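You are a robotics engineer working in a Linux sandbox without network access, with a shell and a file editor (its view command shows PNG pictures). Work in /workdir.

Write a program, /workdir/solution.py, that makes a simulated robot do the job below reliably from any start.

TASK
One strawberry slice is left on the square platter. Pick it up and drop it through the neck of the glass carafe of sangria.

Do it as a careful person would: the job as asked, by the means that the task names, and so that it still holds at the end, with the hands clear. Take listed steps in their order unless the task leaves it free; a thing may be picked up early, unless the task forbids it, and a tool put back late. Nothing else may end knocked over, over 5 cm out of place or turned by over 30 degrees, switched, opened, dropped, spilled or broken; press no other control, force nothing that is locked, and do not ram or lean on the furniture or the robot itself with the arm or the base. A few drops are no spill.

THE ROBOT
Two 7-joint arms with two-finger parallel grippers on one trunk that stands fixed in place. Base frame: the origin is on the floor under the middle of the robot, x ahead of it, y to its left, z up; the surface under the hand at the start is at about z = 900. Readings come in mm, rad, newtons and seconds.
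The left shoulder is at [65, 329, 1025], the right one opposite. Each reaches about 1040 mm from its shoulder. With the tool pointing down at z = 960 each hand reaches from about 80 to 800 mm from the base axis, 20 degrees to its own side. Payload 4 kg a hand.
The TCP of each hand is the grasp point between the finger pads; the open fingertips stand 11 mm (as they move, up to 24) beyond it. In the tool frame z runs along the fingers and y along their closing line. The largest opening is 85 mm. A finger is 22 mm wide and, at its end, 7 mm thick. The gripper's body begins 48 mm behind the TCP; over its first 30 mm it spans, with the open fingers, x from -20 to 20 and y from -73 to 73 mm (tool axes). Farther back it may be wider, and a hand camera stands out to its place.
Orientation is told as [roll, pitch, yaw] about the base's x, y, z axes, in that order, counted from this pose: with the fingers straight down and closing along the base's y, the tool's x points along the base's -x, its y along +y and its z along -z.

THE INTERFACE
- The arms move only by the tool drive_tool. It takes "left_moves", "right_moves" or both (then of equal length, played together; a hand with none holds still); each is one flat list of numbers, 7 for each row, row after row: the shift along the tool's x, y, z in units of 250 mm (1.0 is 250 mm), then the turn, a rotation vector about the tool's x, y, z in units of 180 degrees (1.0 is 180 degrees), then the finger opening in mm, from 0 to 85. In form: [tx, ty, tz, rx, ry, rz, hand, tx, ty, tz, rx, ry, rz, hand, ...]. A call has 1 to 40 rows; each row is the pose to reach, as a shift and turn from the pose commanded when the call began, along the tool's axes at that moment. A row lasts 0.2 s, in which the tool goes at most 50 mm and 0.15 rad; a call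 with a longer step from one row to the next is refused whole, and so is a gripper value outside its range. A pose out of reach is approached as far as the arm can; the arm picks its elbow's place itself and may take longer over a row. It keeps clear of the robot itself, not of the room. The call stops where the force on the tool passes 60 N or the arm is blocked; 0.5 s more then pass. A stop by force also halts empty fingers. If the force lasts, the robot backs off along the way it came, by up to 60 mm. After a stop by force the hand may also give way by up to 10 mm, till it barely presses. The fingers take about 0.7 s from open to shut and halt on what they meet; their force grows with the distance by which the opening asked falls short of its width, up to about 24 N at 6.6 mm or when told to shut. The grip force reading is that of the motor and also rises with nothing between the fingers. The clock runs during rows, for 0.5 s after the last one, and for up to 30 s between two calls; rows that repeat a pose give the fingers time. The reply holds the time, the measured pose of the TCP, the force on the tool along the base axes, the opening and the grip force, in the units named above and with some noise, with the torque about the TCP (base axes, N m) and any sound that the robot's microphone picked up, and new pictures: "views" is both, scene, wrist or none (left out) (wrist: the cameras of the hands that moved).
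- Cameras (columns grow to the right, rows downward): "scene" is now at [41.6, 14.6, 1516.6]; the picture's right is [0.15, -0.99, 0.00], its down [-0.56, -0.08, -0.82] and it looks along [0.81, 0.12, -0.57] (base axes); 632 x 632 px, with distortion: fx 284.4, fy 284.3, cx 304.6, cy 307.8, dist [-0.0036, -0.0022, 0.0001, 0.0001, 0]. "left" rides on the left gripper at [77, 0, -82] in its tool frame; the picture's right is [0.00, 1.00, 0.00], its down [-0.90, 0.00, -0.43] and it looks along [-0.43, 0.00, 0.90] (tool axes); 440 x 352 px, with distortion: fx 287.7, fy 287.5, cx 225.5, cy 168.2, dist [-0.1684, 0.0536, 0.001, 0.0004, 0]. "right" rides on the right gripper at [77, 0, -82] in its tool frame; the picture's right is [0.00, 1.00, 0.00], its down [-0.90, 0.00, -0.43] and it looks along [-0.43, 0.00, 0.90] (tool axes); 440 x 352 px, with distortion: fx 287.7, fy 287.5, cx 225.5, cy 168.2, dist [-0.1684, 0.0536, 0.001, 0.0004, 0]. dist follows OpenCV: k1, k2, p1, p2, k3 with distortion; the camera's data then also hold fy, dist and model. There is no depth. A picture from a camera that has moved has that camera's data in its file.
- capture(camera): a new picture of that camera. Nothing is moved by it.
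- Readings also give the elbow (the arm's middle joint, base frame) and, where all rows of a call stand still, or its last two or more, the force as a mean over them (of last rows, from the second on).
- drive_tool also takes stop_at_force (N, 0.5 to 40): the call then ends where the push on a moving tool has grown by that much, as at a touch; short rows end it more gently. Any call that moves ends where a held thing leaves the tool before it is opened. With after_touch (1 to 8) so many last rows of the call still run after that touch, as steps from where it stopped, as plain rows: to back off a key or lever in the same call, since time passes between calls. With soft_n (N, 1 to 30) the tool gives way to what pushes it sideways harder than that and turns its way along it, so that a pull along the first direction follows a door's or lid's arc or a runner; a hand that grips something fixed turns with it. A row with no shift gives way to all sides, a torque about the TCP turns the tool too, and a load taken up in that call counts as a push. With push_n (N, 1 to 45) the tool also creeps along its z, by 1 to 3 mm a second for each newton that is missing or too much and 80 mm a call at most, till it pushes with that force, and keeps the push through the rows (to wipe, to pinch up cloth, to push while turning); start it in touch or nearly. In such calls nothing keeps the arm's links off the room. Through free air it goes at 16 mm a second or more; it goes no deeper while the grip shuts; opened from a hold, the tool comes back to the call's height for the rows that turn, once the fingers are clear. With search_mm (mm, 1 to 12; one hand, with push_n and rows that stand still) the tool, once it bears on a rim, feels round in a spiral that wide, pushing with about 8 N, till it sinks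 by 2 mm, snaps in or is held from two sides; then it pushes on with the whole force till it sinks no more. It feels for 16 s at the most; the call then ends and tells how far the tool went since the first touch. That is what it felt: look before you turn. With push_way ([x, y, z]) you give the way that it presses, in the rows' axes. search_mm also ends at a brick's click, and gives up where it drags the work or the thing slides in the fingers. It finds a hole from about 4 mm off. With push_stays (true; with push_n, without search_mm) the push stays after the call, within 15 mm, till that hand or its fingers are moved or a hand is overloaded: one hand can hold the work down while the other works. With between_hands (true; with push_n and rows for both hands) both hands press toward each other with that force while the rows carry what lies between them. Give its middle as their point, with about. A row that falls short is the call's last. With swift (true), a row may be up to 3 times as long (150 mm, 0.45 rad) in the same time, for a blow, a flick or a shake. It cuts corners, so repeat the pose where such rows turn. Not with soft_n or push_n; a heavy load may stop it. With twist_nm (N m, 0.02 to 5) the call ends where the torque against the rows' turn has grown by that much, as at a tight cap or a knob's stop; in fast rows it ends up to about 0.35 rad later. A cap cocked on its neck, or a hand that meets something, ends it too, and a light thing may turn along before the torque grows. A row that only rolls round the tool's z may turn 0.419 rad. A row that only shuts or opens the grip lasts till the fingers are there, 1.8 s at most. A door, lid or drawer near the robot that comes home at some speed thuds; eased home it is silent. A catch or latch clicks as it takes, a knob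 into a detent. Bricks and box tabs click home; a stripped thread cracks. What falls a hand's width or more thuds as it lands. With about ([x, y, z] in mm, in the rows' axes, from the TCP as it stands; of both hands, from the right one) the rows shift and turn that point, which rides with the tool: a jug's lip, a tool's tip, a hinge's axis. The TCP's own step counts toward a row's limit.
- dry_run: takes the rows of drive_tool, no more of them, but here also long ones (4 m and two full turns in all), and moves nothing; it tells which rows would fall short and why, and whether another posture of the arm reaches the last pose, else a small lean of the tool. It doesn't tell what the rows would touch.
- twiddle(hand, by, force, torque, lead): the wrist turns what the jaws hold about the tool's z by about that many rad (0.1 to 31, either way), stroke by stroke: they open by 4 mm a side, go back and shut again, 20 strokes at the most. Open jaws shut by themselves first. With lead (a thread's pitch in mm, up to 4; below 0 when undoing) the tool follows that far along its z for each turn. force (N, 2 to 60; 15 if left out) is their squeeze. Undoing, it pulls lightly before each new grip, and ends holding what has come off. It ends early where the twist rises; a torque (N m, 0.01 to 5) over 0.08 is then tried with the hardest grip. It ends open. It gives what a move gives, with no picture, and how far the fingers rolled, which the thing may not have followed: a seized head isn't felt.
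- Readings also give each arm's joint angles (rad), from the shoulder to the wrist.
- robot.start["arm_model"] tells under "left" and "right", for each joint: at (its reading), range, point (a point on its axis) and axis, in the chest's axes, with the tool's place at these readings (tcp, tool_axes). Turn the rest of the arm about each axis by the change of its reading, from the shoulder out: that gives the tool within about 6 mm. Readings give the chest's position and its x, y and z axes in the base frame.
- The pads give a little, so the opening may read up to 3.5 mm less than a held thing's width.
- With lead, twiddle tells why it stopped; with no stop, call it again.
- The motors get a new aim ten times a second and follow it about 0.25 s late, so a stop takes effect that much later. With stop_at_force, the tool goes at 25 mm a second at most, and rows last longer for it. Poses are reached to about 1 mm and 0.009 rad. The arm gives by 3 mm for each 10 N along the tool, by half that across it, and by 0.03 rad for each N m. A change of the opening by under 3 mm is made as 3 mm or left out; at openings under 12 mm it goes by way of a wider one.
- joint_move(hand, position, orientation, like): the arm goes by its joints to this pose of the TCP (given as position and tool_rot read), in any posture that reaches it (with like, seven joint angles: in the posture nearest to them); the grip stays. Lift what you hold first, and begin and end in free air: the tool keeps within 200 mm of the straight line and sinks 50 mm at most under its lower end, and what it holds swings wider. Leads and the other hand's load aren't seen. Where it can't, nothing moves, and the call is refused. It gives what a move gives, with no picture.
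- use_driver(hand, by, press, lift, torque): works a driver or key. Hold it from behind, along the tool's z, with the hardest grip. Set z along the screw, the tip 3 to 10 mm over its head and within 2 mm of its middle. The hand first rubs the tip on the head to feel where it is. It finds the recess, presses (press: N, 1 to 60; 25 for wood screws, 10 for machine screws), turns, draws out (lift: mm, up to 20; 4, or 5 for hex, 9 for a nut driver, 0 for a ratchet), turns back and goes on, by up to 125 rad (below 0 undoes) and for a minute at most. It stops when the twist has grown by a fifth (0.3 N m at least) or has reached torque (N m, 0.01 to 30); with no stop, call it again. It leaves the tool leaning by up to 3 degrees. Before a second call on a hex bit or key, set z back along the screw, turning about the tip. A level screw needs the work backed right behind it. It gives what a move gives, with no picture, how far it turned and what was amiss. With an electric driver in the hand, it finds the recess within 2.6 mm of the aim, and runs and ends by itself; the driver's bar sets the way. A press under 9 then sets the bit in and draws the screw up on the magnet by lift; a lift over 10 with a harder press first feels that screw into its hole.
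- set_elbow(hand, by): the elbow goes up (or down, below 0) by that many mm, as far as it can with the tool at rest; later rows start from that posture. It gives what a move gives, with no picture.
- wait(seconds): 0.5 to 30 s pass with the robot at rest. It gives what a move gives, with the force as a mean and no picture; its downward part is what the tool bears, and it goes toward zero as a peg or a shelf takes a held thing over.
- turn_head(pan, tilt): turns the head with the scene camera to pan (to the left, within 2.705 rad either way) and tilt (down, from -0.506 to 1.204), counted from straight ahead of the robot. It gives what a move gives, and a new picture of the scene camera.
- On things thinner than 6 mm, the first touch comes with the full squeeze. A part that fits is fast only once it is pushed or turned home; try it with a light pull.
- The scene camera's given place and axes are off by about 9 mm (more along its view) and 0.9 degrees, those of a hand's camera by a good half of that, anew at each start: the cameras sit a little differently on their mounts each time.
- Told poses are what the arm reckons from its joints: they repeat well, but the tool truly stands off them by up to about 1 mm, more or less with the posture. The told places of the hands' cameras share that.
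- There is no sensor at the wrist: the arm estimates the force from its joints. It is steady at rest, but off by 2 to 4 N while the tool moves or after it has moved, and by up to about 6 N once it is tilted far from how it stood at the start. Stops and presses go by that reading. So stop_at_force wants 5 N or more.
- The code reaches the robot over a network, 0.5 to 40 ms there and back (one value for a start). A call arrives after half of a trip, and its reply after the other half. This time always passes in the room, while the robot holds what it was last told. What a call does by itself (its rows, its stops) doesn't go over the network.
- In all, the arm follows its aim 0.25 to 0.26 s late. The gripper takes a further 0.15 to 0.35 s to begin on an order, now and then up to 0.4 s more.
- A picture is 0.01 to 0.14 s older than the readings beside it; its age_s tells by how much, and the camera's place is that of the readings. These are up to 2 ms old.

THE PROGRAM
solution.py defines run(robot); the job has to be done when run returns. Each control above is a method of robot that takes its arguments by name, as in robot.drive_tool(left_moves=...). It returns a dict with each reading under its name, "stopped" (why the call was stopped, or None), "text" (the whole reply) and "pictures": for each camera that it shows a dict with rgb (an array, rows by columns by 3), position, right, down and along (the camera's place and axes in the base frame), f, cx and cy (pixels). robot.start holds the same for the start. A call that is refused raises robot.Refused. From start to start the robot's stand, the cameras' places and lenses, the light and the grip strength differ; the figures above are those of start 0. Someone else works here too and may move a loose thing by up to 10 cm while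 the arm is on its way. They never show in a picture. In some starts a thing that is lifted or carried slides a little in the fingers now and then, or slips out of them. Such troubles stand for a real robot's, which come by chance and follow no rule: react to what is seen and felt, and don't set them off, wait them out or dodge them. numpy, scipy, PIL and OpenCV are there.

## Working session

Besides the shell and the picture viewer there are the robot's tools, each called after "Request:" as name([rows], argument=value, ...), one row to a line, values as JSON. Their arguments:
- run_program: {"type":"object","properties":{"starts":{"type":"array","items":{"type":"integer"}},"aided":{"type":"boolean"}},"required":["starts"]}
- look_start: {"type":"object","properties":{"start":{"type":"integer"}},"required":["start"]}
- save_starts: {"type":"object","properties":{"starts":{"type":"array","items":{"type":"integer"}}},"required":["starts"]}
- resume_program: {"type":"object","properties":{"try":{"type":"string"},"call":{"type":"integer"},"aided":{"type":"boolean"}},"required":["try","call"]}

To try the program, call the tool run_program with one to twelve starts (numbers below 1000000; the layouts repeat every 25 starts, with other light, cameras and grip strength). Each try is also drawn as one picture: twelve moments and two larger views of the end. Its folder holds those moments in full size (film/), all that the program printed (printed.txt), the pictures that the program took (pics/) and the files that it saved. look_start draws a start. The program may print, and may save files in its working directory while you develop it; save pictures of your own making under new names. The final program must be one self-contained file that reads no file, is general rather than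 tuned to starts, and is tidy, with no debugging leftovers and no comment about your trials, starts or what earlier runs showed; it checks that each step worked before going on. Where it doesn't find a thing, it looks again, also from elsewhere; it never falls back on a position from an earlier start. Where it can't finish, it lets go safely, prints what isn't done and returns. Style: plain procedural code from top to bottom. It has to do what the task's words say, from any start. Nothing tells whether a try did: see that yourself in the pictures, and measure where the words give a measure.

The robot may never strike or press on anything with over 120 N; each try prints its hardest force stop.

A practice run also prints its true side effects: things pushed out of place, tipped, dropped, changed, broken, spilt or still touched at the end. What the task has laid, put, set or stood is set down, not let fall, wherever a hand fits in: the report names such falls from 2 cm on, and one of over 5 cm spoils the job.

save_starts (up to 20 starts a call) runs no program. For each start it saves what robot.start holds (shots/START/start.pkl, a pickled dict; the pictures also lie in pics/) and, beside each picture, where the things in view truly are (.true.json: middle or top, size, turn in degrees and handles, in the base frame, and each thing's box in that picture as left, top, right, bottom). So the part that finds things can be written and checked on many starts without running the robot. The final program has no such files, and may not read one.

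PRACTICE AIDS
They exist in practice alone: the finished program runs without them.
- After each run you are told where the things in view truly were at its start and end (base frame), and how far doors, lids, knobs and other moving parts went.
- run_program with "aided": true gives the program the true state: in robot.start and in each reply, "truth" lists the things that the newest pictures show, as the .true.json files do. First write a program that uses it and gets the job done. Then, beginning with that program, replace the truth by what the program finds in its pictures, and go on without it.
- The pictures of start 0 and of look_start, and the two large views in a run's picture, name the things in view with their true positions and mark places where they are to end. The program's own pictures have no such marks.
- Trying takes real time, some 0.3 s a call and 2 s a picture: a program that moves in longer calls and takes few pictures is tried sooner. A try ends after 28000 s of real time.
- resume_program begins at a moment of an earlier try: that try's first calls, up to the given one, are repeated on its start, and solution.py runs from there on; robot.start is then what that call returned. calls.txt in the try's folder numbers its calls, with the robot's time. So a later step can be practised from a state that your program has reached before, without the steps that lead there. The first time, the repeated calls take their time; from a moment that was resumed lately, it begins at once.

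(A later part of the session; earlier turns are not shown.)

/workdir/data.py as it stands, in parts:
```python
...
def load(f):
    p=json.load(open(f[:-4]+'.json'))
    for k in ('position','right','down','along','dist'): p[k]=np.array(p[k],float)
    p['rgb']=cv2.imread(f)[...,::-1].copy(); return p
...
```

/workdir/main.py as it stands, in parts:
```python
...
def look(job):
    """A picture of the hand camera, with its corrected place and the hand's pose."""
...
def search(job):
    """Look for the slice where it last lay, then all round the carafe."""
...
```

```bash
cd /workdir && cut -c1-210 runs/018_start32/trace.txt | grep -v feels_slice | head -150; cat runs/018_start32/printed.txt | head -20
```

```text
   1.1 look_with_head(0 0.80) -> . 
   1.1 slices_in([500.0, 0.0, 914.0] 420 1.50) -> [{top=[409.2, -65.5, 914.0] width=23.26 pale=0.27 heading=1.47 ground=1.92},{top=[783.4, -33.5, 914.0] width=29.67 pale=0.07 heading=2.35 ground=0.58},{top=[684
   1.1 carafe_in([500.0, 0.0, 914.0] 450) -> [625.0, -65.0, 0.0] 
   1.1 survey() -> None 
   2.7 drive([374.2, -335.0, 1209.0] M 30) -> None [374.1, -335.2, 1209.6] q[1.74, -0.28, 1.35, 1.35, 0.28, 1.84, 2.83] 
   8.5 get_ready() -> None 
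  11.1 drive([326.9, -128.6, 1189.0] M 30) -> None [326.7, -128.5, 1189.5] q[2.18, 0.7, 2.7, 1.91, -0.87, 1.59, 1.07] 
  11.8 look() -> . [('straw', [420.0, -52.0, 911.0], 0), ('sangr', [660.0, -50.0, 1009.0], 0)]
  11.8 slices_in([409.2, -65.5, 914.0] 360 1.00) -> [{top=[417.6, -57.6, 914.0] width=19.69 pale=0.17 heading=1.42 ground=2.33}] 
  11.8 loose_slice() -> {top=[417.6, -57.6, 914.0] width=19.69 pale=0.17 heading=1.42 ground=2.33} 
  11.8 search() -> {top=[417.6, -57.6, 914.0] width=19.69 pale=0.17 heading=1.42 ground=2.33} 
  12.7 plan_grasp() -> [1.42,0] 
  14.0 drive([406.7, -66.0, 1189.0] M 30) -> None [406.6, -66.0, 1188.8] q[2.05, 0.61, 2.32, 1.75, -0.94, 1.4, 0.89] 
  16.3 drive([417.6, -57.6, 1002.0] M 30) -> None [418.4, -57.0, 1001.8] q[1.44, 0.7, 1.42, 1.57, -0.69, 1.48, 1.44] 
  17.1 look() -> . [('straw', [420.0, -52.0, 911.0], 0), ('sangr', [660.0, -50.0, 1009.0], 0)]
  17.1 camera_offset() -> [-4.9, -4.1, 0.4] 
  18.1 look() -> . [('straw', [420.0, -52.0, 911.0], 0), ('sangr', [660.0, -50.0, 1009.0], 0)]
  18.1 slices_in([417.6, -57.6, 914.0] 55 0.50) -> [{top=[420.1, -48.2, 914.0] width=23.21 pale=0.35 heading=1.53 ground=1.09}] 
  18.1 plan_grasp() -> [1.53,0] 
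  19.0 drive([420.1, -48.2, 967.0] M 30) -> None [420.3, -48.2, 967.1] q[1.43, 0.73, 1.36, 1.61, -0.73, 1.4, 1.55] 
  19.7 look() -> . [('straw', [420.0, -52.0, 911.0], 0), ('sangr', [660.0, -50.0, 1009.0], 0)]
  19.7 camera_offset() -> [-4.9, -4.1, 0.4] 
  20.9 look() -> . [('straw', [420.0, -52.0, 911.0], 0), ('sangr', [660.0, -50.0, 1009.0], 0)]
  20.9 slices_in([420.1, -48.2, 914.0] 55 0.50) -> [{top=[420.2, -47.3, 914.0] width=23.19 pale=0.38 heading=1.54 ground=0.90}] 
  20.9 plan_grasp() -> [1.54,0] 
  21.7 drive([420.2, -47.3, 957.0] M 30) -> None [419.9, -47.3, 956.6] q[1.43, 0.74, 1.35, 1.63, -0.74, 1.38, 1.56] 
  23.2 drive([420.2, -47.3, 940.0] M 4) -> None [419.9, -47.3, 940.1] q[1.42, 0.76, 1.33, 1.66, -0.75, 1.34, 1.57] 
  25.4 drive([420.2, -47.3, 910.0] M 2) -> None [420.7, -48.1, 929.7] q[1.41, 0.76, 1.31, 1.68, -0.76, 1.31, 1.58] stopped in row 8 (right hand): the force on the tool changed by as much as was aske
  25.4 touch_down([420.2, -47.3, 932.0] M) -> 906.70 
  26.1 drive([420.7, -48.1, 932.0] M 30) -> None [420.7, -47.7, 931.8] q[1.4, 0.76, 1.3, 1.67, -0.76, 1.32, 1.57] 
  26.8 look() -> . [('straw', [420.0, -52.0, 911.0], 0), ('sangr', [660.0, -50.0, 1009.0], 0)]
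  26.8 slices_in([420.2, -47.3, 913.7] 55 0.50) -> [{top=[420.2, -46.2, 913.7] width=23.17 pale=0.41 heading=1.54 ground=0.53}] 
  59.0 close_gently(23.21) -> True 
  60.5 drive([420.5, -47.6, 976.5] M 10) -> None [419.8, -48.0, 977.0] q[1.42, 0.71, 1.35, 1.59, -0.7, 1.42, 1.53] 
  61.2 look() -> . [('straw', [420.0, -53.0, 956.0], 0), ('sangr', [660.0, -50.0, 1009.0], 0)]
  61.2 between_pads([0.0, 0.0, 21.5]) -> M red 0.74
  61.2 holds_slice() -> True 
  62.0 drive([420.6, -47.6, 1001.5] M 30) -> None [420.8, -46.9, 1002.4] q[1.42, 0.68, 1.36, 1.54, -0.67, 1.47, 1.5] 
  64.4 drive([409.4, -54.7, 1189.0] M 30) -> None [409.3, -53.6, 1189.1] q[2.09, 0.56, 2.26, 1.74, -0.9, 1.33, 0.85] 
  64.4 pick() -> True 
  65.2 look() -> . [('straw', [416.0, -49.0, 1170.0], 37), ('sangr', [660.0, -50.0, 1009.0], 0)]
  65.2 between_pads([0.0, 0.0, 21.5]) -> M red 0.77 corr 0.90
  65.2 holds_slice() -> True 
  65.2 carafe_in([625.0, -65.0, 0.0] 160) -> [655.0, -45.0, 0.0] 
  69.1 drive([615.6, -64.0, 1189.0] M 30) -> None [616.4, -64.9, 1187.3] q[1.26, 0.62, 1.6, 1.29, -1.01, 1.29, 0.63] 
  69.8 look() -> . [('straw', [585.0, 65.0, 903.0], 178), ('sangr', [660.0, -50.0, 1009.0], 0), ('straw', [657.0, -49.0, 1043.0], 3), ('straw', [665.0, -57.0, 1036.0], 1), ('straw', [623.0, -73.0, 1023.0], 2), 
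  69.8 mouth_in([655.0, -45.0, 0.0] 110) -> [661.0, -49.5, 0.0] 
  71.2 drive([649.4, -55.0, 1168.2] M 30) -> None [650.0, -55.3, 1168.0] q[1.15, 0.7, 1.55, 1.22, -1.08, 1.29, 0.61] 
  72.0 look() -> . [('straw', [585.0, 65.0, 903.0], 178), ('sangr', [660.0, -50.0, 1009.0], 0), ('straw', [657.0, -49.0, 1043.0], 3), ('straw', [665.0, -57.0, 1036.0], 1), ('straw', [623.0, -73.0, 1023.0], 2), 
  72.0 mouth_in([661.0, -49.5, 0.0] 30) -> [661.5, -49.5, 0.0] 
  73.9 drive([649.9, -54.9, 1133.2] M 5) -> None [649.7, -55.5, 1133.3] q[1.18, 0.71, 1.52, 1.33, -1.1, 1.21, 0.68] 
  74.7 look() -> . [('straw', [585.0, 65.0, 903.0], 178), ('sangr', [660.0, -50.0, 1009.0], 0), ('straw', [657.0, -49.0, 1043.0], 3), ('straw', [665.0, -57.0, 1036.0], 1), ('straw', [623.0, -73.0, 1023.0], 2), 
  74.7 mouth_in([661.5, -49.5, 0.0] 30) -> [662.0, -47.5, 0.0] 
  75.4 look() -> . [('straw', [585.0, 65.0, 903.0], 178), ('sangr', [660.0, -50.0, 1009.0], 0), ('straw', [657.0, -49.0, 1043.0], 3), ('straw', [665.0, -57.0, 1036.0], 1), ('straw', [623.0, -73.0, 1023.0], 2), 
  75.4 between_pads([0.0, 0.0, 21.5]) -> M red 0.72 corr -0.15
  78.3 look() -> . [('straw', [585.0, 65.0, 903.0], 178), ('sangr', [660.0, -50.0, 1009.0], 0), ('straw', [657.0, -49.0, 1043.0], 3), ('straw', [665.0, -57.0, 1036.0], 1), ('straw', [623.0, -73.0, 1023.0], 2), 
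  78.3 between_pads([0.0, 0.0, 21.5]) -> M red 0.75 corr 0.43
  79.2 drive([650.0, -55.6, 1189.0] M 30) -> None [649.4, -55.1, 1189.0] q[1.14, 0.68, 1.55, 1.17, -1.07, 1.33, 0.59] 
  79.2 drop() -> True 
  80.9 drive([522.9, -113.1, 1189.0] M 30) -> None [522.9, -113.3, 1188.1] q[1.67, 0.51, 1.96, 1.6, -0.9, 1.24, 0.74] 
  81.7 look() -> . [('straw', [585.0, 65.0, 903.0], 178), ('sangr', [660.0, -50.0, 1009.0], 0), ('straw', [657.0, -49.0, 1043.0], 3), ('straw', [665.0, -57.0, 1036.0], 1), ('straw', [662.0, -16.0, 1021.0], 175)
  81.7 slices_in([420.2, -46.2, 914.0] 360 1.00) -> [{top=[584.7, 60.8, 914.0] width=24.15 pale=0.58 heading=-3.13 ground=0.81}] 
  81.7 loose_slice() -> {top=[584.7, 60.8, 914.0] width=24.15 pale=0.58 heading=-3.13 ground=0.81} 
  83.1 drive([622.4, -66.2, 1189.0] M 30) -> None [622.6, -66.5, 1188.2] q[1.23, 0.62, 1.59, 1.27, -1.01, 1.3, 0.62] 
  83.9 look() -> . [('straw', [585.0, 65.0, 903.0], 178), ('sangr', [660.0, -50.0, 1009.0], 0), ('straw', [657.0, -49.0, 1043.0], 3), ('straw', [665.0, -57.0, 1036.0], 1), ('straw', [623.0, -73.0, 1023.0], 2), 
  83.9 mouth_in([662.0, -47.5, 0.0] 110) -> [661.0, -49.5, 0.0] 
  85.6 plan_grasp() -> [0.28,0.50] 
  87.1 drive([573.7, 52.6, 1189.0] M 30) -> None [574.1, 52.7, 1188.5] q[1.38, 0.66, 1.56, 1.2, -1.03, 1.31, 0.59] 
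  89.0 drive([551.1, 51.2, 995.9] M 30) -> None [549.4, 51.4, 995.3] q[1.51, 0.94, 1.56, 1.53, -1.11, 1.11, 0.34] 
  89.8 look() -> . [('straw', [585.0, 65.0, 903.0], 178), ('sangr', [660.0, -50.0, 1009.0], 0)]
  89.8 camera_offset() -> [-4.9, -4.5, -0.4] 
  91.4 look() -> . [('straw', [585.0, 65.0, 903.0], 178), ('sangr', [660.0, -50.0, 1009.0], 0)]
  91.4 slices_in([584.7, 60.8, 914.0] 55 0.50) -> [{top=[588.0, 66.5, 914.0] width=22.03 pale=0.58 heading=3.14 ground=0.79}] 
  91.4 plan_grasp() -> [6.28,0.50] 
  92.7 drive([569.8, 66.6, 965.2] M 30) -> None [569.9, 66.2, 965.1] q[1.47, 1.1, 1.58, 1.38, -1.07, 1.18, -0.08] 
  93.4 look() -> . [('straw', [585.0, 65.0, 903.0], 178), ('sangr', [660.0, -50.0, 1009.0], 0)]
  93.4 camera_offset() -> [-4.5, -4.5, -0.0] 
  95.3 look() -> . [('straw', [585.0, 65.0, 903.0], 178), ('sangr', [660.0, -50.0, 1009.0], 0)]
  95.3 slices_in([588.0, 66.5, 914.0] 55 0.50) -> [{top=[590.0, 66.7, 914.0] width=21.63 pale=0.59 heading=-3.12 ground=0.63}] 
  95.3 plan_grasp() -> [0.03,0.50] 
  96.1 drive([576.7, 66.4, 956.4] M 30) -> None [576.9, 66.8, 956.9] q[1.46, 1.11, 1.58, 1.39, -1.1, 1.15, -0.02] 
  97.6 drive([588.6, 66.7, 942.5] M 4) -> None [588.8, 66.0, 941.7] q[1.42, 1.13, 1.54, 1.37, -1.12, 1.14, -0.02] 
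 100.6 drive([588.6, 66.7, 910.0] M 2) -> None [587.8, 66.7, 924.9] q[1.43, 1.14, 1.52, 1.41, -1.14, 1.09, -0.0] stopped in row 12 (right hand): the force on the tool changed by as much as was aske
 100.6 touch_down([588.6, 66.7, 934.5] M) -> 899.45 
 101.4 drive([587.8, 66.7, 927.2] M 30) -> None [587.8, 66.3, 926.9] q[1.43, 1.14, 1.52, 1.4, -1.13, 1.1, -0.01] 
 102.1 look() -> . [('straw', [585.0, 65.0, 903.0], 178), ('sangr', [660.0, -50.0, 1009.0], 0)]
 102.1 slices_in([590.0, 66.7, 906.4] 55 0.50) -> [{top=[590.7, 66.3, 906.4] width=22.39 pale=0.50 heading=-3.09 ground=0.40}] 
 128.7 close_gently(22.20) -> True 
 130.2 drive([566.1, 65.7, 966.2] M 10) -> None [566.2, 66.0, 966.1] q[1.48, 1.08, 1.57, 1.41, -1.06, 1.14, -0.04] 
 130.9 look() -> . [('straw', [564.0, 65.0, 942.0], 178), ('sangr', [660.0, -50.0, 1009.0], 0)]
 130.9 between_pads([-10.3, 0.0, 21.7]) -> M red 0.67 corr 0.27
 130.9 holds_slice() -> True 
 131.7 drive([554.1, 65.4, 988.1] M 30) -> None [554.6, 65.6, 989.4] q[1.51, 1.05, 1.61, 1.4, -1.04, 1.19, -0.04] 
 133.6 drive([579.7, 58.1, 1189.0] M 30) -> None [579.7, 58.0, 1189.0] q[1.34, 0.65, 1.5, 1.18, -1.02, 1.3, 0.57] 
 133.6 pick() -> True 
 134.3 look() -> . [('straw', [580.0, 58.0, 1165.0], 170), ('sangr', [660.0, -50.0, 1009.0], 0), ('straw', [657.0, -49.0, 1043.0], 3), ('straw', [665.0, -57.0, 1036.0], 1), ('straw', [623.0, -73.0, 1023.0], 2),
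 134.3 between_pads([-10.3, 0.0, 21.7]) -> M red 0.74 corr 0.74
 134.3 holds_slice() -> True 
 134.3 carafe_in([661.0, -49.5, 0.0] 160) -> [656.0, -39.5, 0.0] 
 135.9 drive([616.7, -58.7, 1189.0] M 30) -> None [618.0, -58.7, 1189.2] q[1.25, 0.61, 1.57, 1.27, -1.0, 1.29, 0.62] 
 136.6 look() -> . [('straw', [618.0, -59.0, 1165.0], 170), ('sangr', [660.0, -50.0, 1009.0], 0), ('straw', [657.0, -49.0, 1043.0], 3), ('straw', [665.0, -57.0, 1036.0], 1), ('straw', [662.0, -16.0, 1021.0], 17
 136.6 mouth_in([656.0, -39.5, 0.0] 110) -> [660.5, -49.5, 0.0] 
 138.1 drive([656.2, -51.5, 1174.5] M 30) -> None [655.8, -51.5, 1173.7] q[1.12, 0.68, 1.49, 1.18, -1.04, 1.28, 0.58] 
 138.8 look() -> . [('straw', [656.0, -51.0, 1150.0], 170), ('sangr', [660.0, -50.0, 1009.0], 0), ('straw', [657.0, -49.0, 1043.0], 3), ('straw', [665.0, -57.0, 1036.0], 1), ('straw', [623.0, -73.0, 1023.0], 2)
 138.8 mouth_in([660.5, -49.5, 0.0] 30) -> [661.5, -49.0, 0.0] 
 140.8 drive([657.2, -51.0, 1139.5] M 5) -> None [657.2, -50.8, 1139.0] q[1.15, 0.7, 1.48, 1.28, -1.08, 1.21, 0.64] 
 141.5 look() -> . [('straw', [657.0, -51.0, 1116.0], 170), ('sangr', [660.0, -50.0, 1009.0], 0), ('straw', [657.0, -49.0, 1043.0], 3), ('straw', [665.0, -57.0, 1036.0], 1), ('straw', [623.0, -73.0, 1023.0], 2)
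 141.5 mouth_in([661.5, -49.0, 0.0] 30) -> [662.0, -49.0, 0.0] 
 142.3 look() -> . [('straw', [657.0, -51.0, 1116.0], 170), ('sangr', [660.0, -50.0, 1009.0], 0), ('straw', [657.0, -49.0, 1043.0], 3), ('straw', [665.0, -57.0, 1036.0], 1), ('straw', [623.0, -73.0, 1023.0], 2)
 142.3 between_pads([-10.3, 0.0, 21.7]) -> M red 0.75 corr 0.89
 145.4 look() -> . [('straw', [662.0, -45.0, 1050.0], 177), ('sangr', [660.0, -50.0, 1009.0], 0), ('straw', [657.0, -49.0, 1043.0], 3), ('straw', [665.0, -57.0, 1036.0], 1), ('straw', [623.0, -73.0, 1023.0], 2)
 145.4 between_pads([-10.3, 0.0, 21.7]) -> M red 0.83 corr 0.30
 146.5 drive([657.6, -51.1, 1189.0] M 30) -> None [657.3, -51.5, 1189.0] q[1.11, 0.68, 1.5, 1.13, -1.05, 1.32, 0.56] 
 146.5 drop() -> True 
 148.0 drive([522.8, -114.3, 1189.0] M 30) -> None [522.4, -113.8, 1188.6] q[1.7, 0.48, 1.94, 1.6, -0.86, 1.21, 0.71] 
 148.7 look() -> . [('straw', [662.0, -45.0, 1050.0], 177), ('sangr', [660.0, -50.0, 1009.0], 0), ('straw', [657.0, -49.0, 1043.0], 3), ('straw', [665.0, -57.0, 1036.0], 1), ('straw', [662.0, -16.0, 1021.0], 17
 148.7 slices_in([590.7, 66.3, 914.0] 360 1.00) -> [] 
 148.7 loose_slice() -> None 
inject 4 0.62
Done: the slice is in the carafe.
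```

```bash
cd /workdir && cat ik.py; python3 -c "
import pickle,numpy as np
s=pickle.load(open('shots/0/start.pkl','rb'))
import pprint
pprint.pprint(s['arm_model']['right'])
"
```

```text
from base import *
import pickle
from scipy.optimize import least_squares
st=pickle.load(open('shots/25/start.pkl','rb')); print(st['text'])
st=pickle.load(open('shots/2/start.pkl','rb'))
m=st['arm_model']['right']; ch=np.array(st['chest position'])
def ik(p,R,q0):
    def f(q):
        pp,RR=fk(m,q)
        return np.r_[(pp+ch-p)/100,Rot.from_matrix(RR@R.T).as_rotvec(),0.01*(q-q0)]
    s=least_squares(f,q0,bounds=np.array(m['range']).T)
    return s.x,np.linalg.norm(s.fun[:6])
print(fk(m,[3.061, -0.857, 1.354, 1.307, 0.895, 1.901, 3.06]))
for q0 in ([-2.4,-.5,0,1.5,0,1.3,0],[1.0,.5,2.7,1.5,0,1.3,0]):
  for y in (-50,50):
    for p,lean in (([420,y,1100],0),([420,y,930],0),([420,y,1200],.64),([650,y,1200],.64),([750,y+50,1200],.64),([650,y,1130],.64)):
        az=np.arctan2(p[1]+330,p[0]-60)
        q,e=ik(np.array(p),axes(np.pi+az,lean,az),np.array(q0,float)); print(p,lean,np.round(q,2),round(e,3))
{'at': [-1.88199, -0.31224, -1.39679, 1.56853, -0.30962, 1.62682, -2.66547],
 'axis': [[0.0, 0.0, 1.0],
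          [0.952, -0.3062, 0.0],
          [-0.0941, -0.2925, -0.9516],
          [0.4518, 0.8392, -0.3026],
          [-0.8874, 0.4578, -0.0553],
          [0.4584, 0.8888, 0.0017],
          [-0.0002, -0.0018, 1.0]],
 'point': [[60.0, -330.0, -128.4],
           [54.9, -328.4, 0.0],
           [68.6, -264.9, 200.2],
           [91.3, -198.0, 398.5],
           [279.1, -288.1, 408.1],
           [373.2, -336.4, 413.9],
           [373.3, -335.9, 246.5]],
 'range': [[-3.05433, 3.05433],
           [-2.19911, 2.19911],
           [-3.05433, 3.05433],
           [0.03491, 2.53073],
           [-3.05433, 3.05433],
           [-2.04204, 2.04204],
           [-3.05433, 3.05433]],
 'slides': [False, False, False, False, False, False, False],
 'tcp': [373.3, -335.7, 104.4],
 'tool_axes': [[-1.0, 0.0001, -0.0002],
               [0.0001, 1.0, 0.0018],
               [0.0002, 0.0018, -1.0]]}
```

```bash
cd /workdir && for d in runs/017_* runs/018_*; do echo -n "$d: "; grep -E "feels_slice|close_gently" $d/trace.txt | sed -E 's/.*feels_slice\(\) -> (.)[a-z]+ w (\S+) (\S+)/\1\2:\3/; s/.*close_gently\((.*)\) -> (.).*/[\1 \2] ||/' | tr '\n' ' '; echo; done
```

```text
runs/017_start15: F24.27:24.4 F24.07:24.4 F23.87:24.4 F23.67:23.1 F23.47:23.1 F23.27:23.1 F23.07:23.1 F22.87:23.1 T22.67:22.4 [23.67 T] || 
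runs/017_start16: F24.20:24.5 F24.00:24.5 F23.80:24.5 F23.60:23.0 F23.40:23.0 F23.20:23.0 F23.00:23.0 F22.80:23.0 T22.60:22.3 [23.60 T] || 
runs/017_start17: F23.85:24.1 F23.65:23.0 F23.45:23.0 F23.25:23.0 F23.05:23.0 F22.85:23.0 F22.65:23.0 T22.45:22.3 [23.25 T] || 
runs/017_start18: F24.22:24.1 F24.02:24.1 F23.82:24.1 F23.62:24.1 F23.42:23.0 F23.22:23.0 F23.02:23.0 F22.82:23.0 T22.62:22.3 [23.62 T] || 
runs/017_start19: F24.20:24.5 F24.00:24.5 F23.80:24.5 F23.60:23.1 F23.40:23.1 F23.20:23.1 F23.00:23.1 F22.80:23.1 T22.60:22.4 [23.60 T] || 
runs/017_start20: F23.79:23.6 F23.59:23.6 F23.39:23.6 F23.19:23.6 F22.99:23.6 T22.79:22.8 [23.19 T] || 
runs/017_start21: F24.26:24.0 F24.06:24.0 F23.86:24.0 F23.66:24.0 F23.46:24.0 T23.26:23.2 [23.66 T] || 
runs/017_start22: F24.20:23.9 F24.00:23.9 F23.80:23.9 F23.60:23.9 T23.40:23.2 [23.60 T] || 
runs/017_start23: F23.43:23.6 F23.23:23.6 F23.03:23.6 T22.83:22.8 [22.83 T] || 
runs/017_start24: F23.73:23.9 F23.53:23.2 F23.33:23.2 F23.13:23.2 F22.93:23.2 F22.73:23.2 T22.53:22.3 [23.13 T] || 
runs/017_start5: F23.84:24.5 F23.64:23.3 F23.44:23.3 F23.24:23.3 F23.04:23.3 F22.84:23.3 T22.64:22.8 [23.24 T] || 
runs/017_start8: F23.75:23.9 F23.55:23.9 T23.35:23.1 [23.15 T] || 
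runs/018_start25: F24.21:24.0 F24.01:24.0 F23.81:24.0 F23.61:24.0 T23.41:23.2 [23.61 T] || F23.41:23.2 F24.61:25.3 F24.41:24.0 F24.21:24.0 F24.01:24.0 F23.81:24.0 F23.61:24.0 T23.41:23.2 [24.01 T] || 
runs/018_start26: F23.69:23.2 F23.49:23.2 F23.29:23.2 F23.09:23.2 F22.89:23.2 T22.69:22.5 [23.09 T] || F22.69:22.5 F23.45:23.5 F23.25:23.5 F23.05:23.5 T22.85:22.8 [22.85 T] || 
runs/018_start27: F24.31:24.8 F24.11:23.9 F23.91:23.9 F23.71:23.9 F23.51:23.9 F23.31:23.9 F23.11:23.2 T22.91:23.2 [23.71 T] || 
runs/018_start28: F23.79:24.1 F23.59:23.1 F23.39:23.1 F23.19:23.1 F22.99:23.1 F22.79:23.1 T22.59:22.4 [23.19 T] || F22.59:22.4 T21.15:20.7 [20.55 T] || F21.15:20.7 T18.03:18.4 [17.43 T] || 
runs/018_start29: F24.34:23.9 F24.14:23.9 F23.94:23.9 F23.74:23.9 F23.54:23.9 T23.34:23.2 [23.74 T] || F23.34:23.2 F24.33:23.9 F24.13:23.9 F23.93:23.9 F23.73:23.9 F23.53:23.9 T23.33:23.2 [23.73 T] || 
runs/018_start30: F24.25:23.8 F24.05:23.8 F23.85:23.8 F23.65:23.8 F23.45:23.8 F23.25:23.8 T23.05:23.0 [23.65 T] || F23.05:22.7 F24.18:24.1 F23.98:24.1 F23.78:24.1 F23.58:24.1 F23.38:23.0 F23.18:23.0 F22.98:23.0 F22.78:23.0 T22.58:22.3 [23.58 T] || 
runs/018_start31: F24.21:23.6 F24.01:23.6 F23.81:23.6 F23.61:23.6 F23.41:23.6 T23.21:22.9 [23.61 T] || F23.21:22.9 F24.27:23.9 F24.07:23.9 F23.87:23.9 F23.67:23.9 F23.47:23.9 T23.27:23.2 [23.67 T] || 
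runs/018_start32: F23.81:23.8 F23.61:23.8 F23.41:23.8 F23.21:23.8 T23.01:22.8 [23.21 T] || F22.80:22.8 F22.60:22.8 F22.40:22.8 T22.20:22.1 [22.20 T] || 
```

```bash
cd /workdir && cut -c1-190 runs/018_start28/trace.txt | grep -v -E "feels_slice|drive" | head -70; ls runs/018_start28 runs/018_start28/pics | head -60; cat base.py
```

```text
   1.1 look_with_head(0 0.80) -> . 
   1.1 slices_in([500.0, 0.0, 914.0] 420 1.50) -> [{top=[439.8, 39.5, 914.0] width=22.08 pale=0.22 heading=1.43 ground=1.91},{top=[320.6, -23.5, 914.0] width=19.35 pale=0.08 heading=1.88 gro
   1.1 carafe_in([500.0, 0.0, 914.0] 450) -> [675.0, 40.0, 0.0] 
   1.1 survey() -> None 
  17.8 get_ready() -> None 
  20.9 look() -> . [('straw', [420.0, 48.0, 911.0], 0), ('sangr', [660.0, 50.0, 1009.0], 0)]
  20.9 slices_in([439.8, 39.5, 914.0] 360 1.00) -> [{top=[296.3, 58.1, 914.0] width=22.47 pale=0.05 heading=2.06 ground=0.63}] 
  20.9 loose_slice() -> {top=[296.3, 58.1, 914.0] width=22.47 pale=0.05 heading=2.06 ground=0.63} 
  20.9 search() -> {top=[296.3, 58.1, 914.0] width=22.47 pale=0.05 heading=2.06 ground=0.63} 
  21.8 plan_grasp() -> [2.06,0] 
  26.3 look() -> . [('straw', [420.0, 48.0, 911.0], 0), ('sangr', [660.0, 50.0, 1009.0], 0)]
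  26.3 camera_offset() -> [-5.2, -0.7, -1.7] 
  27.4 look() -> . [('straw', [420.0, 48.0, 911.0], 0), ('sangr', [660.0, 50.0, 1009.0], 0)]
  27.4 slices_in([296.3, 58.1, 914.0] 55 0.50) -> [] 
  32.9 pick() -> False 
  34.8 look() -> . [('straw', [420.0, 48.0, 911.0], 0), ('sangr', [660.0, 50.0, 1009.0], 0)]
  34.8 slices_in([296.3, 58.1, 914.0] 360 1.00) -> [{top=[418.8, 49.2, 914.0] width=23.65 pale=0.25 heading=1.46 ground=2.49}] 
  34.8 loose_slice() -> {top=[418.8, 49.2, 914.0] width=23.65 pale=0.25 heading=1.46 ground=2.49} 
  34.8 search() -> {top=[418.8, 49.2, 914.0] width=23.65 pale=0.25 heading=1.46 ground=2.49} 
  35.7 plan_grasp() -> [1.46,0] 
  40.8 look() -> . [('straw', [420.0, 48.0, 911.0], 0), ('sangr', [660.0, 50.0, 1009.0], 0)]
  40.8 camera_offset() -> [-5.2, -1.1, -1.0] 
  42.1 look() -> . [('straw', [420.0, 48.0, 911.0], 0), ('sangr', [660.0, 50.0, 1009.0], 0)]
  42.1 slices_in([418.8, 49.2, 914.0] 55 0.50) -> [{top=[419.8, 51.6, 914.0] width=23.14 pale=0.33 heading=1.55 ground=1.14}] 
  42.1 plan_grasp() -> [1.55,0] 
  43.8 look() -> . [('straw', [420.0, 48.0, 911.0], 0), ('sangr', [660.0, 50.0, 1009.0], 0)]
  43.8 camera_offset() -> [-5.2, -1.1, -1.0] 
  45.4 look() -> . [('straw', [420.0, 48.0, 911.0], 0), ('sangr', [660.0, 50.0, 1009.0], 0)]
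  45.4 slices_in([419.8, 51.6, 914.0] 55 0.50) -> [{top=[419.7, 52.3, 914.0] width=23.15 pale=0.38 heading=1.54 ground=0.92}] 
  45.4 plan_grasp() -> [1.54,0] 
  49.8 touch_down([419.7, 52.3, 932.0] M) -> 906.55 
  51.2 look() -> . [('straw', [420.0, 48.0, 911.0], 0), ('sangr', [660.0, 50.0, 1009.0], 0)]
  51.2 slices_in([419.7, 52.3, 913.5] 55 0.50) -> [{top=[419.9, 53.1, 913.5] width=23.13 pale=0.43 heading=1.55 ground=0.55}] 
  94.3 close_gently(23.19) -> True 
  96.5 look() -> . [('straw', [421.0, 47.0, 957.0], 0), ('sangr', [660.0, 50.0, 1009.0], 0)]
  96.5 between_pads([0.0, 0.0, 21.5]) -> M red 0.76
  96.5 holds_slice() -> True 
 101.2 pick() -> True 
 101.9 look() -> . [('straw', [456.0, 103.0, 911.0], 178), ('sangr', [660.0, 50.0, 1009.0], 0)]
 101.9 between_pads([0.0, 0.0, 21.5]) -> M red 0.00 corr -0.01
 105.0 holds_slice() -> False 
 105.0 drop() -> False 
 106.8 look() -> . [('straw', [456.0, 103.0, 911.0], 178), ('sangr', [660.0, 50.0, 1009.0], 0)]
 106.8 slices_in([419.9, 53.1, 914.0] 360 1.00) -> [{top=[453.3, 98.5, 914.0] width=21.40 pale=0.38 heading=1.31 ground=2.31},{top=[772.7, 87.4, 914.0] width=18.41 pale=0.23 heading=1.30 gro
 106.8 loose_slice() -> {top=[453.3, 98.5, 914.0] width=21.40 pale=0.38 heading=1.31 ground=2.31} 
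 106.8 search() -> {top=[453.3, 98.5, 914.0] width=21.40 pale=0.38 heading=1.31 ground=2.31} 
 108.1 plan_grasp() -> [1.31,0] 
 112.5 look() -> . [('straw', [456.0, 103.0, 911.0], 178), ('sangr', [660.0, 50.0, 1009.0], 0)]
 112.5 camera_offset() -> [-5.2, -1.1, -1.1] 
 114.2 look() -> . [('straw', [456.0, 103.0, 911.0], 178), ('sangr', [660.0, 50.0, 1009.0], 0)]
 114.2 slices_in([453.3, 98.5, 914.0] 55 0.50) -> [{top=[456.3, 103.5, 914.0] width=21.98 pale=0.51 heading=1.26 ground=1.66}] 
 114.2 plan_grasp() -> [1.26,0] 
 115.9 look() -> . [('straw', [456.0, 103.0, 911.0], 178), ('sangr', [660.0, 50.0, 1009.0], 0)]
 115.9 slices_in([456.3, 103.5, 914.0] 55 0.50) -> [{top=[456.8, 104.9, 914.0] width=21.81 pale=0.45 heading=1.26 ground=1.56}] 
 115.9 plan_grasp() -> [1.26,0] 
 120.5 touch_down([456.8, 104.9, 932.0] M) -> 906.58 
 122.0 look() -> . [('straw', [456.0, 103.0, 911.0], 178), ('sangr', [660.0, 50.0, 1009.0], 0)]
 122.0 slices_in([456.8, 104.9, 913.6] 55 0.50) -> [{top=[457.4, 106.0, 913.6] width=20.55 pale=0.46 heading=1.25 ground=1.16}] 
 133.2 close_gently(20.55) -> True 
 135.5 look() -> . [('straw', [456.0, 103.0, 911.0], 177), ('sangr', [660.0, 50.0, 1009.0], 0)]
 135.5 between_pads([0.0, 0.0, 21.5]) -> M red 0.00 corr -0.08
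 138.5 holds_slice() -> False 
 142.5 pick() -> False 
 144.6 look() -> . [('straw', [456.0, 103.0, 911.0], 177), ('sangr', [660.0, 50.0, 1009.0], 0)]
 144.6 slices_in([457.4, 106.0, 914.0] 360 1.00) -> [{top=[455.2, 99.1, 914.0] width=18.37 pale=0.34 heading=1.27 ground=2.69}] 
 144.6 loose_slice() -> {top=[455.2, 99.1, 914.0] width=18.37 pale=0.34 heading=1.27 ground=2.69} 
 144.6 search() -> {top=[455.2, 99.1, 914.0] width=18.37 pale=0.34 heading=1.27 ground=2.69} 
 145.4 plan_grasp() -> [1.27,0] 
 149.4 look() -> . [('straw', [456.0, 103.0, 911.0], 177), ('sangr', [660.0, 50.0, 1009.0], 0)]
 149.4 slices_in([455.2, 99.1, 914.0] 55 0.50) -> [{top=[456.8, 103.5, 914.0] width=19.15 pale=0.49 heading=1.24 ground=1.61}] 
runs/018_start28:
calls.txt
film
film.png
pics
printed.txt
solution.py
trace.txt

runs/018_start28/pics:
000_left.json
000_left.png
000_right.json
000_right.png
000_scene.json
000_scene.png
001_scene.json
001_scene.png
007_right.json
007_right.png
012_right.json
012_right.png
013_right.json
013_right.png
021_right.json
021_right.png
026_right.json
026_right.png
027_right.json
027_right.png
029_right.json
029_right.png
030_right.json
030_right.png
037_right.json
037_right.png
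087_right.json
087_right.png
091_right.json
091_right.png
096_right.json
096_right.png
101_right.json
101_right.png
103_right.json
103_right.png
105_right.json
105_right.png
111_right.json
111_right.png
125_right.json
125_right.png
134_right.json
134_right.png
138_right.json
138_right.png
141_right.json
141_right.png
146_right.json
146_right.png
import numpy as np, cv2
from scipy.spatial.transform import Rotation as Rot

DOWN = np.diag([-1.0, 1.0, -1.0])

def pose(r, hand):
    return np.array(r[hand+'_position'], float), Rot.from_euler('xyz', r[hand+'_tool_rot']).as_matrix() @ DOWN

def axes(yaw, lean=0.0, toward=0.0):
    ax = np.array([np.sin(toward), -np.cos(toward), 0.0])
    return Rot.from_rotvec(ax*lean).as_matrix() @ Rot.from_euler('z', yaw).as_matrix() @ DOWN

def rows(r, hand, p, R, w, step=30, turn=0.12):
    p0, R0 = pose(r, hand)
    d = R0.T @ (np.array(p, float)-p0)
    rv = Rot.from_matrix(R0.T @ R).as_rotvec()
    n = int(max(1, np.ceil(np.linalg.norm(d)/step), np.ceil(np.linalg.norm(rv)/turn)))
    out = []
    for i in range(1, n+1):
        out += [float(v) for v in (*(d*i/n/250), *(rv*i/n/np.pi), w)]
    return out

def go(robot, r, hand, p, R, w, step=30, **kw):
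    q = robot.drive_tool(**{hand+'_moves': rows(r, hand, p, R, w, step)}, **kw)
    p1, R1 = pose(q, hand)
    print('go', np.round(p,1), '->', p1, 'rot err %.3f' % Rot.from_matrix(R1.T@R).magnitude(), 'w', q[hand+'_gripper_width'], 'g', q[hand+'_grasp_force'], 'F', q[hand+'_ft_force'], q['stopped'], q[hand+'_joint angles'], q[hand+'_elbow'], 't', q['t'])
    return q

def fk(model, q):
    R, p = np.array(model['tool_axes']).T, np.array(model['tcp'], float)
    for at, now, pt, ax in reversed(list(zip(model['at'], q, model['point'], model['axis']))):
        T = Rot.from_rotvec(np.array(ax)/np.linalg.norm(ax)*(now-at)).as_matrix()
        R, p = T@R, T@(p-pt)+pt
    return p, R
```

```bash
cd /workdir && cat > stats.py <<'EOF'
import glob,re,numpy as np,sys
T=[];F=[]
for d in sorted(glob.glob('runs/01[4-9]_*')+glob.glob('runs/0[2-9]?_*')):
    try: L=open(d+'/trace.txt').read().split('\n')
    except: continue
    tr=None;ca=None
    for l in L:
        if ' look() ' in l:
            m=re.search(r"\[\('straw', \[([^\]]*)\]",l); tr=np.array(eval(m.group(1))) if m else None
            m=re.search(r"\('sangr', \[([^\]]*)\]",l); ca=np.array(eval(m.group(1))) if m else ca
        if 'slices_in' in l and ' 360 ' in l:
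            for m in re.finditer(r"top=\[([^\]]*)\] width=(\S+) pale=(\S+) heading=\S+ ground=([\d.]+)",l):
                p=np.array(eval(m.group(1))); v=(d[5:],p[:2].round(),float(m.group(2)),float(m.group(3)),float(m.group(4)))
                if tr is not None and np.hypot(*(p-tr)[:2])<20: T.append(v)
                else: F.append(v+((None if ca is None else round(np.hypot(*(p-ca)[:2]))),))
print('true pale',sorted(t[3] for t in T)); print('true width',sorted(t[2] for t in T))
for f in F: print(f)
EOF
python3 stats.py
```

```text
true pale [0.09, 0.13, 0.13, 0.14, 0.14, 0.14, 0.14, 0.14, 0.14, 0.15, 0.15, 0.15, 0.15, 0.16, 0.16, 0.16, 0.16, 0.16, 0.17, 0.18, 0.18, 0.19, 0.19, 0.2, 0.22, 0.22, 0.25, 0.34, 0.38, 0.46, 0.58]
true width [12.07, 15.7, 18.37, 18.97, 19.31, 19.68, 19.69, 19.69, 19.89, 19.96, 20.13, 20.39, 20.63, 20.97, 21.35, 21.37, 21.4, 21.48, 21.48, 21.54, 21.71, 21.77, 22.17, 22.2, 22.47, 22.62, 23.06, 23.27, 23.65, 24.15, 25.31]
('016_start11', array([782.,  30.]), 21.22, 0.12, 0.0, 125)
('016_start11', array([798.,   1.]), 27.7, 0.15, 0.57, 138)
('016_start11', array([659., -23.]), 11.75, 0.08, 0.44, 23)
('016_start11', array([712.,  -2.]), 12.51, 0.19, 0.54, 52)
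('016_start14', array([659., -16.]), 14.52, 0.16, 0.43, 16)
('017_start17', array([664., -21.]), 14.57, 0.08, 0.42, 22)
('017_start18', array([704., -47.]), 13.53, 0.06, 0.52, 44)
('017_start19', array([657., -22.]), 14.1, 0.07, 0.41, 22)
('017_start23', array([660., -19.]), 16.66, 0.16, 0.41, 19)
('017_start24', array([671., -26.]), 16.33, 0.16, 0.37, 29)
('017_start5', array([764.,  13.]), 19.13, 0.24, 0.51, 105)
('017_start5', array([639.,  33.]), 11.25, 0.22, 0.45, 39)
('017_start5', array([659., -19.]), 15.03, 0.15, 0.4, 19)
('017_start8', array([657., -20.]), 12.9, 0.09, 0.39, 20)
('018_start26', array([711., -53.]), 11.43, 0.11, 0.46, 51)
('018_start28', array([296.,  58.]), 22.47, 0.05, 0.63, 364)
('018_start28', array([773.,  87.]), 18.41, 0.23, 0.66, 119)
('018_start31', array([636.,  16.]), 13.89, 0.07, 0.44, 42)
```

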